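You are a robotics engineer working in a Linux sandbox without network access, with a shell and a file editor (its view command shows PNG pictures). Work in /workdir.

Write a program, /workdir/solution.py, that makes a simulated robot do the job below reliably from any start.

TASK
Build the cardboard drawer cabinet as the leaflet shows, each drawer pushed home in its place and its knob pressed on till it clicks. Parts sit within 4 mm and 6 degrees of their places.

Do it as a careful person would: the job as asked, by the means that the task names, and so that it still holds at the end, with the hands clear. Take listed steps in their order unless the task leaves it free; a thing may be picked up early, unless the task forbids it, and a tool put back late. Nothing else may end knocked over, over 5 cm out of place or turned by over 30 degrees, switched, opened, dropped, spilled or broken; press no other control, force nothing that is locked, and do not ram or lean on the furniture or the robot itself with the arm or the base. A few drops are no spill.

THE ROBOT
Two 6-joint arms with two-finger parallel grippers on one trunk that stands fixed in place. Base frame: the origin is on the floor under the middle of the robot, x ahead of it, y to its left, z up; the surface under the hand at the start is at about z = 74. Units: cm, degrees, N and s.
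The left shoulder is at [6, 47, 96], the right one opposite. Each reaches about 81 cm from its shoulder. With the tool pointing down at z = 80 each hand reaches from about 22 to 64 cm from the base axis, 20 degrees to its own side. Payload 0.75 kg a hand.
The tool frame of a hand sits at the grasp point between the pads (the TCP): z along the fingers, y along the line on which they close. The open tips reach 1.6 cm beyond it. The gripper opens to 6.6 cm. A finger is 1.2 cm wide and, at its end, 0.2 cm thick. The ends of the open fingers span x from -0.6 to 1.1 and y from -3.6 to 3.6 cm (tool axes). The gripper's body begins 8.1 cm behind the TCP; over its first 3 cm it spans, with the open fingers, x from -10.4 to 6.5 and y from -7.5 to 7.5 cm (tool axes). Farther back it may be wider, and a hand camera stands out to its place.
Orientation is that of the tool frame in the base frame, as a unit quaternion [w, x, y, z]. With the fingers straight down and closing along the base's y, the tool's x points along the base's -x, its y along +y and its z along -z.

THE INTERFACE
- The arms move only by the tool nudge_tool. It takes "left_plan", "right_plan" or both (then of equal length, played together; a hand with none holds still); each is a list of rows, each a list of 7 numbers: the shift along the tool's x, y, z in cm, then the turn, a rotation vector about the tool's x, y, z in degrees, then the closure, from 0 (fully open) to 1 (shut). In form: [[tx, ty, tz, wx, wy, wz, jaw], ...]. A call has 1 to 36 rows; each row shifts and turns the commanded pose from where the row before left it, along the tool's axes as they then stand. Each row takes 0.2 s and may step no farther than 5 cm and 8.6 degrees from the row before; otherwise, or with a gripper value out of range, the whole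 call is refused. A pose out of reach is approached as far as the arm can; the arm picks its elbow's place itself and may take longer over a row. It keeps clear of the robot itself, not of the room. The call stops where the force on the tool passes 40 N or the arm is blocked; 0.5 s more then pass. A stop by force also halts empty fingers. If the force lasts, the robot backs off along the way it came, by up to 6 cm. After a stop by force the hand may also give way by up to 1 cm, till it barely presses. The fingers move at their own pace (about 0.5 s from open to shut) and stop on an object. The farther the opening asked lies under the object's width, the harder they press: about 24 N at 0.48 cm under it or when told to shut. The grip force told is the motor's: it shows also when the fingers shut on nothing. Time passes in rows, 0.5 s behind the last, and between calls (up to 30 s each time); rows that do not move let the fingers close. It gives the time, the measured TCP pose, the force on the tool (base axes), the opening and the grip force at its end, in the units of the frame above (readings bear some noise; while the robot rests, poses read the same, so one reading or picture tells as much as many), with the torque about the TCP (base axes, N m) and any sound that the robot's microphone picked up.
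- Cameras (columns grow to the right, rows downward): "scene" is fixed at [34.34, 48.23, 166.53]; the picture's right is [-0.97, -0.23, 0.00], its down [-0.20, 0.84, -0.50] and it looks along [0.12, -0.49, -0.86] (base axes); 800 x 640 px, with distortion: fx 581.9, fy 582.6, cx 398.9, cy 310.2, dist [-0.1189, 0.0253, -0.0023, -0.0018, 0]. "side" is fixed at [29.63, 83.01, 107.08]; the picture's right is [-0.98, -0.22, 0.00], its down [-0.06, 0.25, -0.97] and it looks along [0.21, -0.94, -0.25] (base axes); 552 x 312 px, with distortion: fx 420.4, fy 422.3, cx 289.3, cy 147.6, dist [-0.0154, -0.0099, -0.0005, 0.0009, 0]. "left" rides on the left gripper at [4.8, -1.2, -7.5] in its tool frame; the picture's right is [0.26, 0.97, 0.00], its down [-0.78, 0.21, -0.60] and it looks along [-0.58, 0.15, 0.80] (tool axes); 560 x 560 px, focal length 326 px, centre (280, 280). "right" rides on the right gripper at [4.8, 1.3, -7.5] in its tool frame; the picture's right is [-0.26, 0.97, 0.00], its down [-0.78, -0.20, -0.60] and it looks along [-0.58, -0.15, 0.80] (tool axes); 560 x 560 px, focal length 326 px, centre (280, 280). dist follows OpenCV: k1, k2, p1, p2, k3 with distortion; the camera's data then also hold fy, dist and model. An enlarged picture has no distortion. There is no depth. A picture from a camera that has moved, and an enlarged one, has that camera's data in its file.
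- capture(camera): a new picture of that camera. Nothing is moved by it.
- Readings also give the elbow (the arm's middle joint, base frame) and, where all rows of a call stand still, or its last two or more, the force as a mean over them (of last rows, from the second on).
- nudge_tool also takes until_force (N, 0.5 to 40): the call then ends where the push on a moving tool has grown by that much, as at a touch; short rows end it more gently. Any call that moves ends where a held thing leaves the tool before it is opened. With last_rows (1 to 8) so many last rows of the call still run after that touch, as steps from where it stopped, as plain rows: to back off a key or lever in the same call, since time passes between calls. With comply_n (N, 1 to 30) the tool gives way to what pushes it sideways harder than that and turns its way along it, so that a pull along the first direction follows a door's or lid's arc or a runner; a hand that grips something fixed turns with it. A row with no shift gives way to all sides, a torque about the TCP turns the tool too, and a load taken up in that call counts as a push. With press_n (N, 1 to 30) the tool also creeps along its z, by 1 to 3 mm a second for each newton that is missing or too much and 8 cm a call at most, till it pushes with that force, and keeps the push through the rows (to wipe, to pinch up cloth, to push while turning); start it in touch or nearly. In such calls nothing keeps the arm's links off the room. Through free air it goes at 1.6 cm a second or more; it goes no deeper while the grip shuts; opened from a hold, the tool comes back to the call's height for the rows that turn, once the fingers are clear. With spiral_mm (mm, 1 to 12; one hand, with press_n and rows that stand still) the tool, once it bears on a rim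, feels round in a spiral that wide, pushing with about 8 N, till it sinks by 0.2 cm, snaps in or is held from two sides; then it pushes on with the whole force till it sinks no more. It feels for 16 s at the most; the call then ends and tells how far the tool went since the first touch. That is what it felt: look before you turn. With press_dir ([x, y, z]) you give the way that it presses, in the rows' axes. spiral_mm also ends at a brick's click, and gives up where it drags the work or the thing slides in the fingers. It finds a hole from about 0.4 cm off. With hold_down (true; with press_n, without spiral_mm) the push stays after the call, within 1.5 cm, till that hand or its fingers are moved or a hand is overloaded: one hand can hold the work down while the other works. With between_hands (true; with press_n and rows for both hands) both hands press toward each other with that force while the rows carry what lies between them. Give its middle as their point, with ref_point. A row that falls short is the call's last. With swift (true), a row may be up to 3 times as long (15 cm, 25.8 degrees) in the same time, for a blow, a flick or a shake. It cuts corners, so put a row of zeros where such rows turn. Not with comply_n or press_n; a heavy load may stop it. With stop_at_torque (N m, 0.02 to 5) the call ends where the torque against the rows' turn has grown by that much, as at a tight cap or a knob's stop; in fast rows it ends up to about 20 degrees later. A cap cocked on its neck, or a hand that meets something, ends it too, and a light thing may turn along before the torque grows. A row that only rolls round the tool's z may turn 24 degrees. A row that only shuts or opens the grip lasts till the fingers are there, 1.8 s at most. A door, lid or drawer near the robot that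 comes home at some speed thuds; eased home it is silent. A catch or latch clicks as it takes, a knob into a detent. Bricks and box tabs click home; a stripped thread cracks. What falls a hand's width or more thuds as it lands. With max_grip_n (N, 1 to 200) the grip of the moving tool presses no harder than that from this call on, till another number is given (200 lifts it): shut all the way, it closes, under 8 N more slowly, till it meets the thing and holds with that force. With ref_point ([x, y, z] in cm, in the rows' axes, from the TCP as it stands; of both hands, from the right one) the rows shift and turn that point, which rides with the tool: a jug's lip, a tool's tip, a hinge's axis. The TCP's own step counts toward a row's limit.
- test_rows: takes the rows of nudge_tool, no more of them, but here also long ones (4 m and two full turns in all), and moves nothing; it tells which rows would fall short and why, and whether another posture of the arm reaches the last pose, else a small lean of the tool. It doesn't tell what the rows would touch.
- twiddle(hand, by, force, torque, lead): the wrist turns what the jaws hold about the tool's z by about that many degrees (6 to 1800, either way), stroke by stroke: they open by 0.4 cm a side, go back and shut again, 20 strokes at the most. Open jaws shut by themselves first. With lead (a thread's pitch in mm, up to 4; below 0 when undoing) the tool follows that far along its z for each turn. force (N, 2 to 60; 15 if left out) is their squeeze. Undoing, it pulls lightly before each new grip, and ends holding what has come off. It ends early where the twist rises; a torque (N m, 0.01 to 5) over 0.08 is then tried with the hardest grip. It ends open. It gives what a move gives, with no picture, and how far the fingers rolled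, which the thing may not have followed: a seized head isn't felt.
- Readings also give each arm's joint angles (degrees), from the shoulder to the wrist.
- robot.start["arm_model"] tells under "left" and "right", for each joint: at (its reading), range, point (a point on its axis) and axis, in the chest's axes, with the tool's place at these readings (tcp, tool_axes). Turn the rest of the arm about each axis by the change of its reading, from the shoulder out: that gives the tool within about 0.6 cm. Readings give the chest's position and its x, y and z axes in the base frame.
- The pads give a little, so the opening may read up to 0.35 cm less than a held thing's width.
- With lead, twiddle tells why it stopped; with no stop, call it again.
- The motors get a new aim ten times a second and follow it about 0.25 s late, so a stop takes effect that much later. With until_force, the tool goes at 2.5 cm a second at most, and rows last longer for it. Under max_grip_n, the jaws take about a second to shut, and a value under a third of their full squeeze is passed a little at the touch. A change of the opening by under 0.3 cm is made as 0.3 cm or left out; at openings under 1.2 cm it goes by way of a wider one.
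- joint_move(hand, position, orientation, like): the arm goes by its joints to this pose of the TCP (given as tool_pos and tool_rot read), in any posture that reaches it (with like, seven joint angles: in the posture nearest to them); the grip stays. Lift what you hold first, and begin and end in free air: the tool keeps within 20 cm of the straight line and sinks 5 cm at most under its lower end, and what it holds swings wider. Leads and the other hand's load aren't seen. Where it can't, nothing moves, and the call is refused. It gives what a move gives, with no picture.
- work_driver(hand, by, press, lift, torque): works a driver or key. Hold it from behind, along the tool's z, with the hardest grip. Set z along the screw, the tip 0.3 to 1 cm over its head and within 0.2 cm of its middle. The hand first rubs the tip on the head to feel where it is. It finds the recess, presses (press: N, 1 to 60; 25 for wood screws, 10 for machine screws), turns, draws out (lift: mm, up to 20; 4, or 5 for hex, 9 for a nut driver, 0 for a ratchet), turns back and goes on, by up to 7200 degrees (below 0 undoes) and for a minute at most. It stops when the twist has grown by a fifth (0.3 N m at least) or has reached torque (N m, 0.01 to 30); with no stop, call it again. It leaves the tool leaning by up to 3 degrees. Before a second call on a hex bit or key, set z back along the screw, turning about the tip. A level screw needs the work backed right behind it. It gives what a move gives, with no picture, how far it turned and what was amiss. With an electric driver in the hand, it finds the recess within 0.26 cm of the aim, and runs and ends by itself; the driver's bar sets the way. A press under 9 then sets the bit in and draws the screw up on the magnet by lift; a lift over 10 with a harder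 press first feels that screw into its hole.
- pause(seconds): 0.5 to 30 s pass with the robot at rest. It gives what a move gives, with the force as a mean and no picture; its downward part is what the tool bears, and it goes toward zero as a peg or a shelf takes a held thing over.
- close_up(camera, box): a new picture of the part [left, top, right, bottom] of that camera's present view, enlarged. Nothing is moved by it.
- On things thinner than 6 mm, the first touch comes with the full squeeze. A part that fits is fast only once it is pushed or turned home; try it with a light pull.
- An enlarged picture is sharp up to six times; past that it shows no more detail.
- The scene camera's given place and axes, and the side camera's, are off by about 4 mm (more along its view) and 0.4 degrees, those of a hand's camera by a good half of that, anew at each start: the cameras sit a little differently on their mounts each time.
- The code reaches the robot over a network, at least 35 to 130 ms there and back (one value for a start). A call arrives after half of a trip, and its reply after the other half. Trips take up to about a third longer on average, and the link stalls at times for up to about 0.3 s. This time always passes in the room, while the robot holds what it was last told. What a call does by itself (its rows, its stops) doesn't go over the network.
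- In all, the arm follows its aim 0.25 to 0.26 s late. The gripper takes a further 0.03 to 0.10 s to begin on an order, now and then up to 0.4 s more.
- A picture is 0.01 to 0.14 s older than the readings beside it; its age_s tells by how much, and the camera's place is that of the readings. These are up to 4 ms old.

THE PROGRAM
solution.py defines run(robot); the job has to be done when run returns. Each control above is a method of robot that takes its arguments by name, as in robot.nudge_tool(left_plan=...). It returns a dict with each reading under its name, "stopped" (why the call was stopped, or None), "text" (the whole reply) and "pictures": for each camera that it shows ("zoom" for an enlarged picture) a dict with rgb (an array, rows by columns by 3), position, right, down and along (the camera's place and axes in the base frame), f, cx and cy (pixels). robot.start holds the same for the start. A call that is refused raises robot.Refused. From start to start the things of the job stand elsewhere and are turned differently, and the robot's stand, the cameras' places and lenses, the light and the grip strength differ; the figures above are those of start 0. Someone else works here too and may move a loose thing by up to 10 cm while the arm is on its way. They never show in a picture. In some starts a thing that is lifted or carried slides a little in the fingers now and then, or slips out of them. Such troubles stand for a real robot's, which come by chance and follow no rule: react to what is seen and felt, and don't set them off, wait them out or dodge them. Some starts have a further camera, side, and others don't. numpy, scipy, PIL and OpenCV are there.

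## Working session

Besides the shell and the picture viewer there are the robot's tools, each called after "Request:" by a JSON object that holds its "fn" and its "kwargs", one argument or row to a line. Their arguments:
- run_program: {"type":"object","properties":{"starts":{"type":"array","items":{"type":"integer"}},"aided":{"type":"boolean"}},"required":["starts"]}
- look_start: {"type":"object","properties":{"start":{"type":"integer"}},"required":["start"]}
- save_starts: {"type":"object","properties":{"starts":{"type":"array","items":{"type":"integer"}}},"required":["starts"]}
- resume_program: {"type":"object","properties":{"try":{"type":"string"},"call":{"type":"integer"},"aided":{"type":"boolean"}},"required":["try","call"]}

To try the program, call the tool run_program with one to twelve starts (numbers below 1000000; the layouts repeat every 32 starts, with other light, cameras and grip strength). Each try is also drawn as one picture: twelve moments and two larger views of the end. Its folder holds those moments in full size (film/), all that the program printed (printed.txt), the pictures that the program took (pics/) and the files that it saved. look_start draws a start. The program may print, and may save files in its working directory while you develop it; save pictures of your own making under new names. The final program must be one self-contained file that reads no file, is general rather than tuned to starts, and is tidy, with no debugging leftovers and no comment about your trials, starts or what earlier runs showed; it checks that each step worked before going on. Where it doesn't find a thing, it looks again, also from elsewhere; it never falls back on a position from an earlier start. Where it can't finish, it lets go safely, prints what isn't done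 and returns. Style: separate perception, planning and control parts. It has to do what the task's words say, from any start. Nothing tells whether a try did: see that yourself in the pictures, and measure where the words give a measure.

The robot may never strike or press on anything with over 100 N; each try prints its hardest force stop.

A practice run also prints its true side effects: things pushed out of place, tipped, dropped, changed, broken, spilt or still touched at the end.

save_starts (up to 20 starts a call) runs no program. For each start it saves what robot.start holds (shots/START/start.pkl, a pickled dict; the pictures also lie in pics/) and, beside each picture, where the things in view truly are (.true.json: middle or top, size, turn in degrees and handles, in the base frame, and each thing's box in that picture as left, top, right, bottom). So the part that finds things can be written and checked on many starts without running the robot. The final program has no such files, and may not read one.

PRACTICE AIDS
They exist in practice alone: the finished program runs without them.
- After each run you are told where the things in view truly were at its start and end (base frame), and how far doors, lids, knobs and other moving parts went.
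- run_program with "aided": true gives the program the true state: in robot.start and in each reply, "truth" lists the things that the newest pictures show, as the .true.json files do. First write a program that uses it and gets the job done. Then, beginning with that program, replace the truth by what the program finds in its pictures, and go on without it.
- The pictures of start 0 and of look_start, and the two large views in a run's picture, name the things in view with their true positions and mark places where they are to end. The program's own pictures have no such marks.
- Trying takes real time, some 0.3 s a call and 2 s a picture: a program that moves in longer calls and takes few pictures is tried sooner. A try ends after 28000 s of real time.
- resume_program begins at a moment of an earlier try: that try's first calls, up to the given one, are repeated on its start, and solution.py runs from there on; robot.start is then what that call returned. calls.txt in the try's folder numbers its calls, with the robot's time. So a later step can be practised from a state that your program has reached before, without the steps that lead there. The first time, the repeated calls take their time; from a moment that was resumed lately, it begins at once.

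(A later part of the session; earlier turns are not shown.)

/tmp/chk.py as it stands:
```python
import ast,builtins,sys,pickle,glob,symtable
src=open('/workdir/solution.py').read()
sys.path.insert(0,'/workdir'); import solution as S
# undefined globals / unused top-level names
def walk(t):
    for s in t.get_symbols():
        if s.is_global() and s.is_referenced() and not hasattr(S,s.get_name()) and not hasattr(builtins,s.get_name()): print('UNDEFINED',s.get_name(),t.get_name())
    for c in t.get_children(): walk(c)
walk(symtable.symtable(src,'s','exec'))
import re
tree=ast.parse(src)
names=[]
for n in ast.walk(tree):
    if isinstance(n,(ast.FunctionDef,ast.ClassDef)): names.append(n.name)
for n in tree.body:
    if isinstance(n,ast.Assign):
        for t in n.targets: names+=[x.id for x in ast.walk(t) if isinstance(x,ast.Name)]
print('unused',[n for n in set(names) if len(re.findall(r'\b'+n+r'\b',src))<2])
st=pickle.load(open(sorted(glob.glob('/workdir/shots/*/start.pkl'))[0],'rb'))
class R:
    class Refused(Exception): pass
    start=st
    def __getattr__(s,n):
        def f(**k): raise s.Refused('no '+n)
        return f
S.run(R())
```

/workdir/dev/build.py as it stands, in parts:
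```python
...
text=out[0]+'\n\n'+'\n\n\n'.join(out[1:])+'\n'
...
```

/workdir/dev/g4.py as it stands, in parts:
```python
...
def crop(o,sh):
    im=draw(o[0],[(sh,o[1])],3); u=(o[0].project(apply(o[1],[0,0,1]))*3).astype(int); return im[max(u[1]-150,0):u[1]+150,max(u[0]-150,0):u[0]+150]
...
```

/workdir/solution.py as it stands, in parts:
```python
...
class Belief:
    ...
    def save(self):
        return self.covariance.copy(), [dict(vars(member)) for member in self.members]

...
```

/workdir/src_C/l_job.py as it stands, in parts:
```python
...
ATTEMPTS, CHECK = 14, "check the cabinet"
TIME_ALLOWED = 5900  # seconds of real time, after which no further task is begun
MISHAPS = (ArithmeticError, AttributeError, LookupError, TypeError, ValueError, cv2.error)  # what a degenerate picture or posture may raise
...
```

View /workdir/runs/038_start1005/film.png

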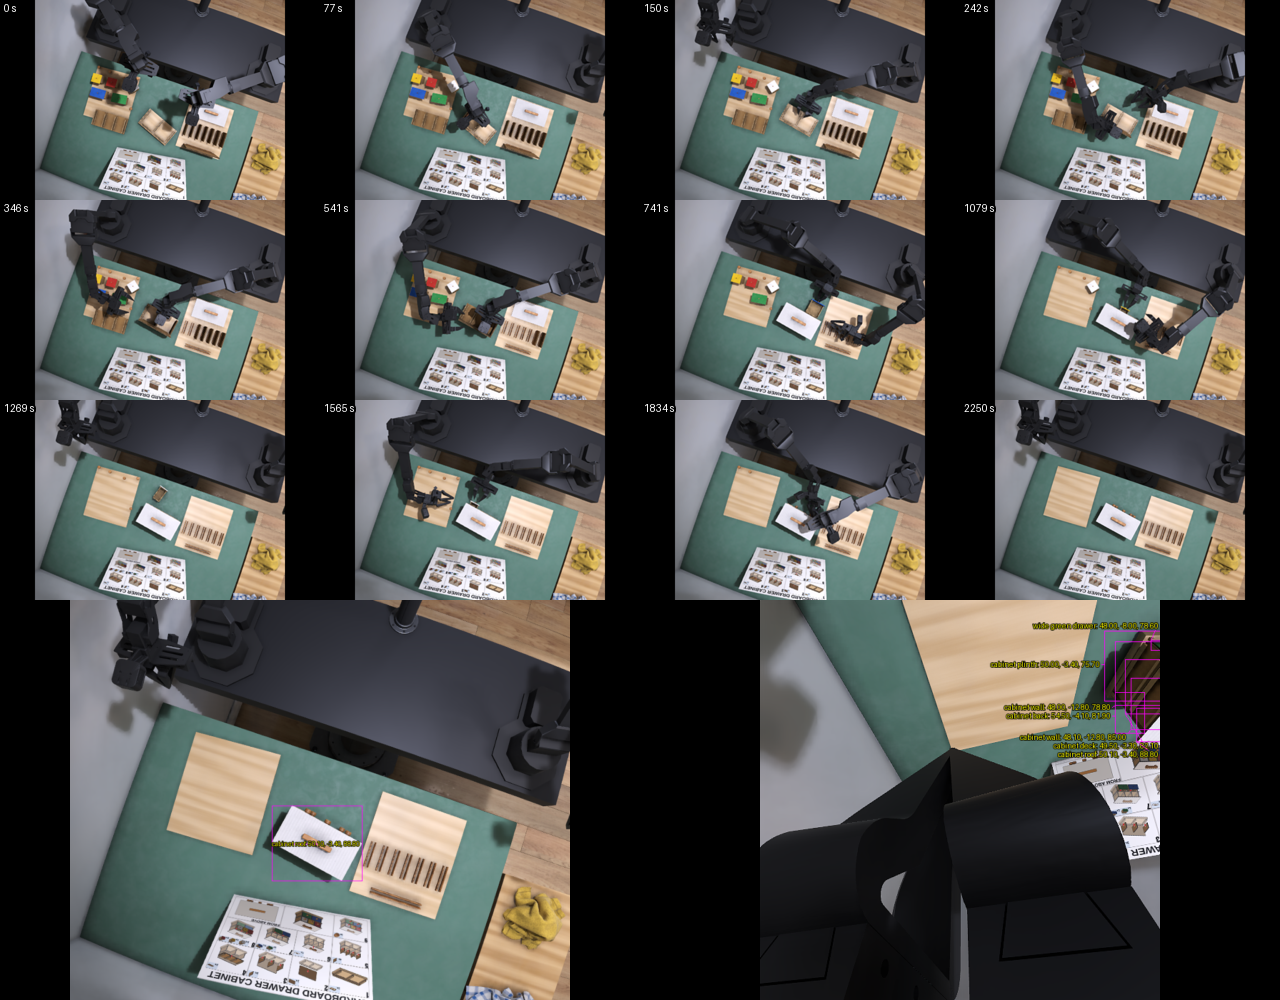

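```bash
cd /workdir; python - <<'E'
from PIL import Image, ImageDraw
import glob,re,numpy as np
key=lambda p:int(re.search(r'/(\d+)_[a-z]+\.png',p)[1])
for part,ss in enumerate((range(1000,1006),range(1006,1012))):
    o=Image.new('RGB',(1600,1200))
    for i,s in enumerate(ss):
        for j,c in enumerate(('left','right')):
            f=sorted(glob.glob(f'runs/038_start{s}/pics/*_{c}.png'),key=key)[-1]
            im=Image.open(f).convert('RGB').crop((130,130,430,430)).resize((400,400),Image.LANCZOS)
            im=Image.fromarray((255*(np.array(im)/255.)**.7).astype('uint8'))
            ImageDraw.Draw(im).text((5,5),f'{s} {c}',fill=(255,255,0))
            o.paste(im,((i%2*2+j)*400,i//2*400))
    o.save(f'v/end{part}.png')
E
grep -n "def press" -A48 solution.py
```

```text
3286:    def press(self, insertion):
3287-        """Puts a knob on its peg and, with the cabinet held down ever more firmly, presses it till it snaps home."""
3288-        hand, knob, link = insertion.hand, insertion.thing, insertion.hand.arm.link
3289-        snaps = link.snaps
3290-        if not any(self.offer(insertion, next(insertion.spots)) or link.snaps > snaps for _ in range(4)):
3291-            return False
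3292-        for firmness in HOLDING_FORCES:
3293-            if link.snaps > snaps or insertion.short_of(insertion.release) > PEG_LENGTH - 0.05:
3294-                break
3295-            with self.holding_down(insertion, firmness), self.motion.pushing(hand, apply(knob.local, insertion.front)) as push:
3296-                for force in PRESSING_FORCES:
3297-                    if not push(force * insertion.direction) or link.snaps > snaps:
3298-                        break
3299-            insertion.cameras = [hand.side]
3300-            if link.snaps == snaps:
3301-                self.follow_cabinet(insertion)
3302-        return link.snaps > snaps
3303-
3304-    def follow_cabinet(self, insertion):
3305-        """Sets a knob square on its peg again after the cabinet may have given way."""
3306-        world, knob = self.world, insertion.thing
3307-        world.plinth.loosen(resting_doubt(PLINTH, world.plinth.pose, 0.5, 3, 0, 0))
3308-        insertion.cameras = self.post_watcher(insertion.stroke, knob, knob.pose)
3309-        self.compare(insertion.hand, insertion.host, insertion.cameras + self.eyes.fixed, 0.12, 2.0)
3310-        self.advance(insertion, insertion.release - max(insertion.short_of(insertion.release), 0.1) * insertion.way)
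3311-
3312-    def offer(self, insertion, spot):
3313-        """Creeps up to the peg with a knob, off the line by the spot; returns whether the knob went on.
3314-        The steps are short because the waist lags behind the other joints."""
3315-        hand, start = insertion.hand, insertion.gate + spot - 0.3 * Y
3316-        self.aim(insertion, lambda: start, 0.05)
3317-        for depth in (-1.2, -1.05, -0.93, -0.83):
3318-            self.motion.glide(hand, insertion.tool_at(spot + depth * Y), pace=0.1)
3319-        self.motion.reach(hand, insertion.tool_at(spot - 0.83 * Y), 0.05, insertion.gauge)
3320-        for depth in (-0.74, -0.65, -0.54):
3321-            self.motion.glide(hand, insertion.tool_at(spot + depth * Y), pace=0.1, free=False)
3322-        self.advance(insertion, -0.36 * Y - insertion.across(insertion.miss(np.zeros(3))))
3323-        centred = np.linalg.norm(insertion.across(insertion.miss(np.zeros(3)))) < 0.13
3324-        if insertion.short_of(insertion.release) < PEG_LENGTH - (0.05 if centred else 0.13):
3325-            return True
3326-        self.motion.glide(hand, insertion.tool_at(start), pace=0.12, free=False)
3327-        return False
3328-
3329-    @contextlib.contextmanager
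3330-    def holding_down(self, insertion, force):
3331-        """Lets the other hand's shut fingers press on the roof."""
3332-        hand, presser, roof = self.planner.other(insertion.hand), insertion.hand, self.world.part_at("roof")
3333-        torques = presser.arm.torques_for(0.7 * force * insertion.direction, presser.angles, FINGERTIP)
3334-        stroke = self.planner.holding(hand, roof, force, insertion.thing.middle, presser.arm.leaning(presser.angles, torques))
```

View /workdir/v/end0.png

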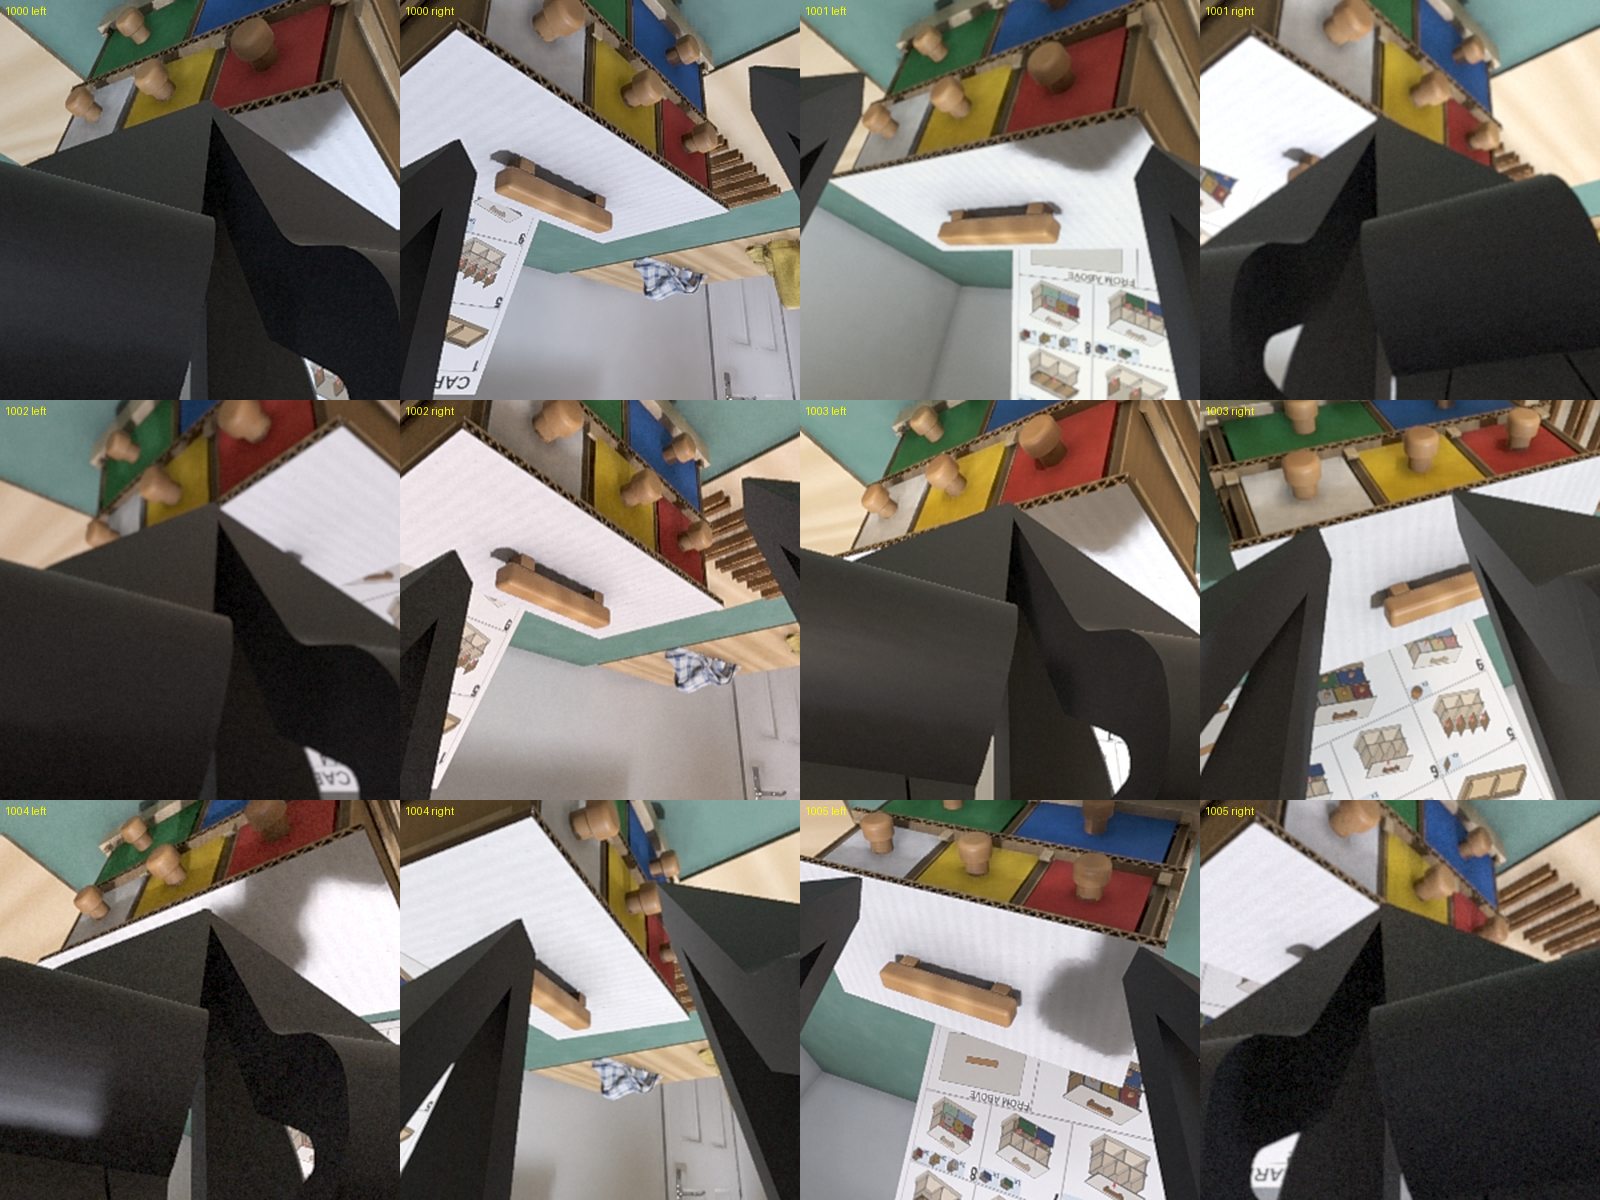

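View /workdir/v/end1.png

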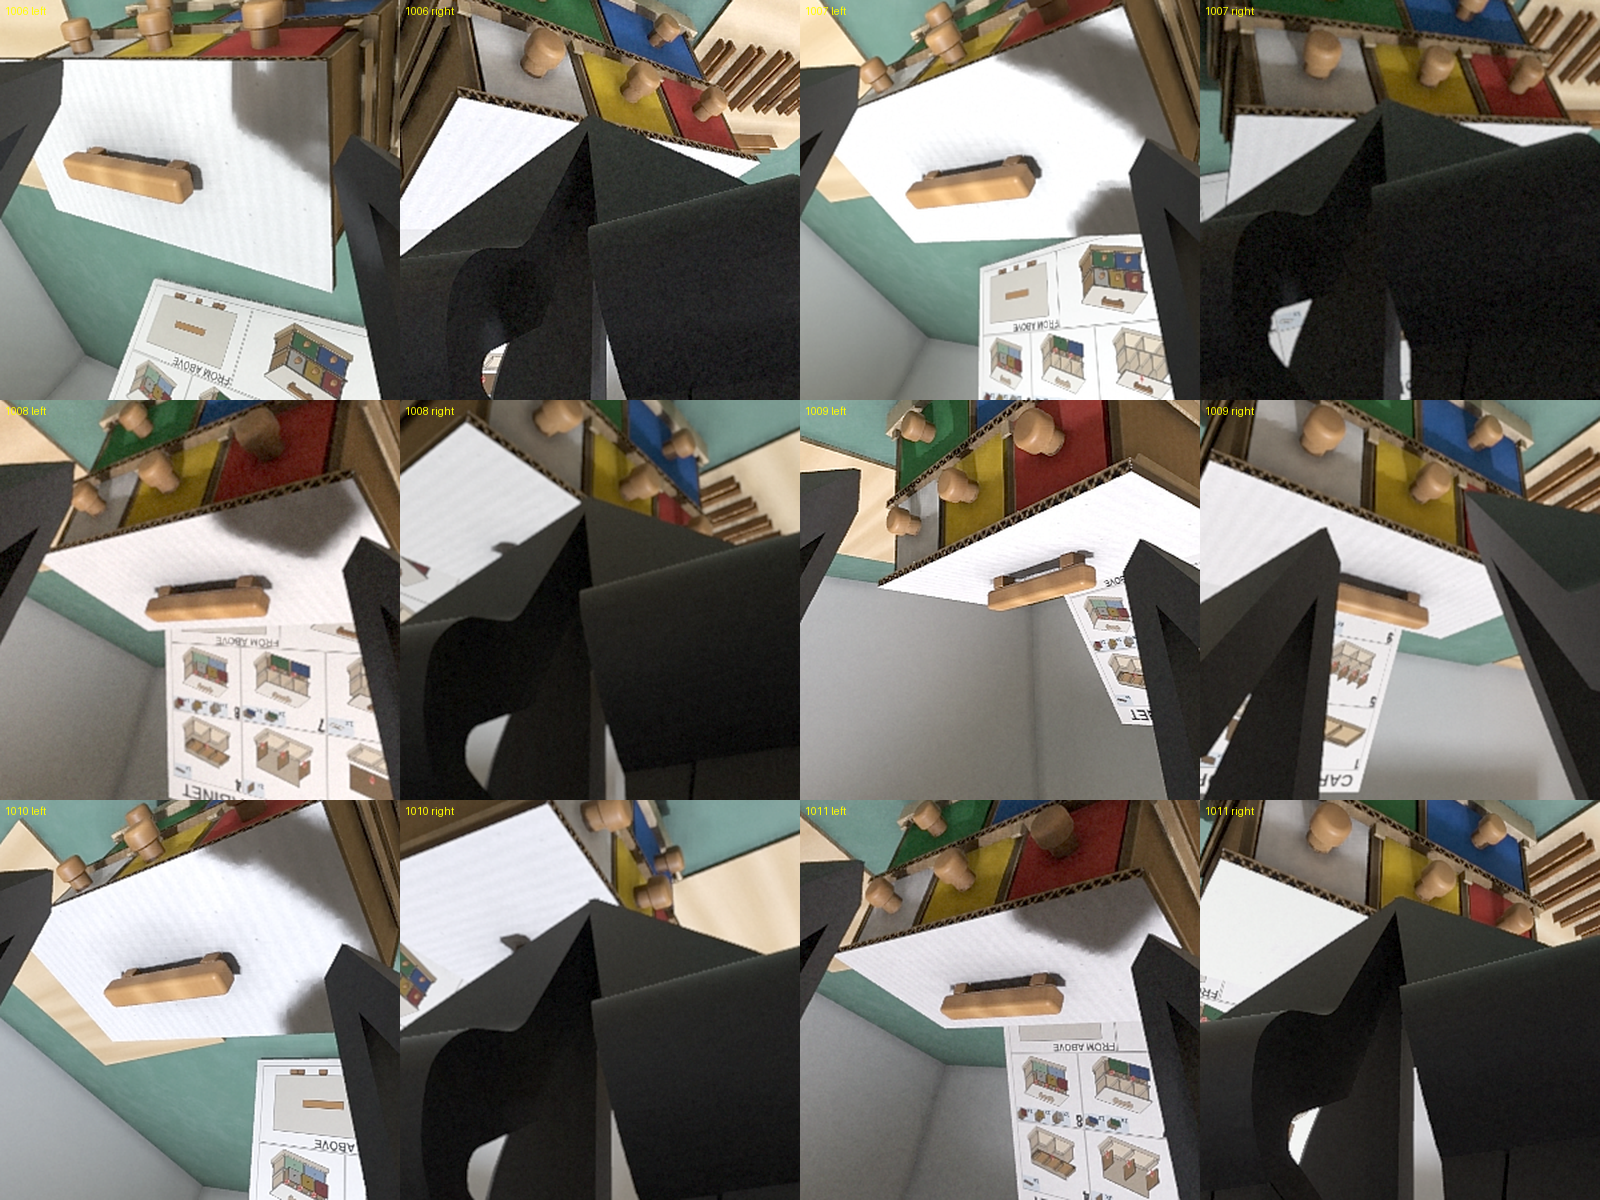

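```bash
cd /workdir; python - <<'E'
from PIL import Image, ImageDraw
import glob,re,numpy as np
key=lambda p:int(re.search(r'/(\d+)_[a-z]+\.png',p)[1])
o=Image.new('RGB',(1600,1200))
for i,s in enumerate((1003,1004,1005,1006,1007,1010)):
    for j,c in enumerate(('left','right')):
        f=sorted(glob.glob(f'runs/038_start{s}/pics/*_{c}.png'),key=key)[-1]
        im=Image.open(f).convert('RGB').crop((120,20,440,340)).resize((400,400),Image.LANCZOS)
        im=Image.fromarray((255*(np.array(im)/255.)**.7).astype('uint8'))
        ImageDraw.Draw(im).text((5,5),f'{s} {c}',fill=(255,255,0))
        o.paste(im,((i%2*2+j)*400,i//2*400))
o.save('v/end2.png')
E
sed -i 's/^TIME_ALLOWED = 5900 /TIME_ALLOWED = 26000 /' src/l_job.py; python dev/build.py; diff runs/038_start1000/solution.py solution.py; OMP_NUM_THREADS=1 python /tmp/chk.py 2>&1 | tail -1
```

```text
3642 lines
3490c3490
< TIME_ALLOWED = 5900  # seconds of real time, after which no further task is begun
---
> TIME_ALLOWED = 26000  # seconds of real time, after which no further task is begun
Not done: find the parts, build the cabinet
```

View /workdir/v/end2.png

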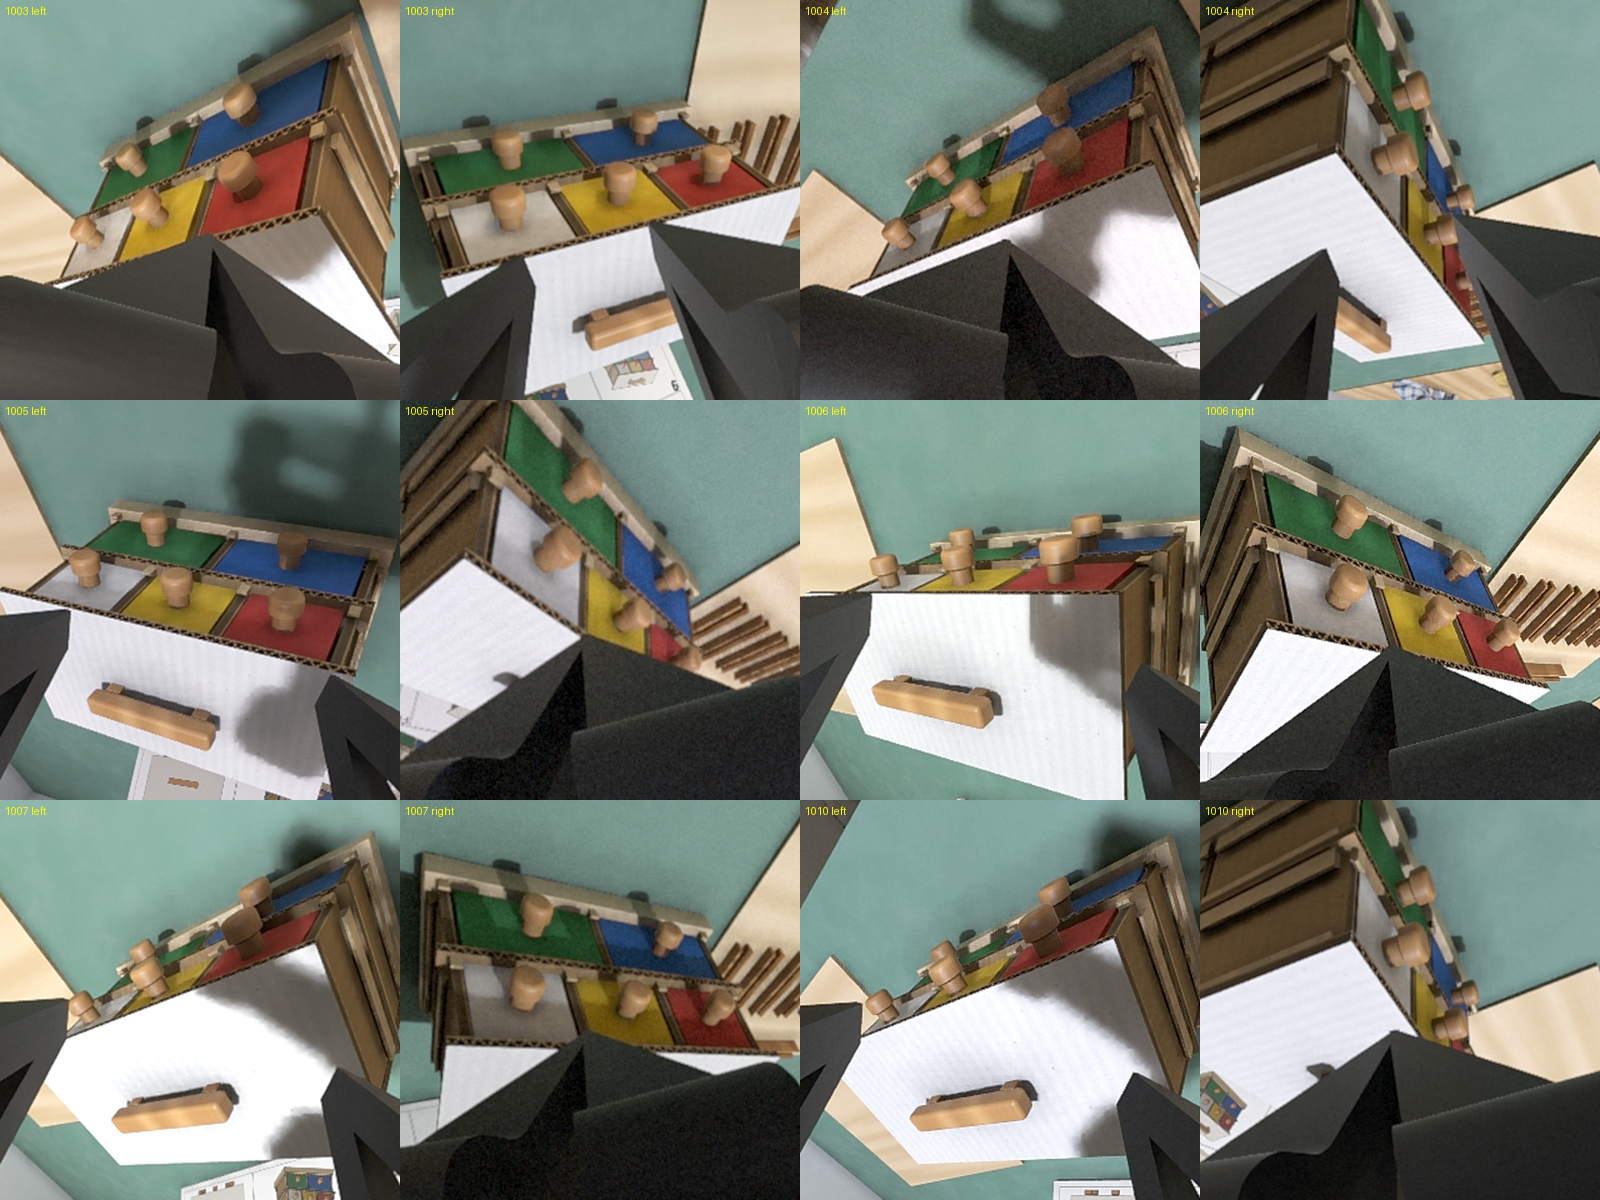

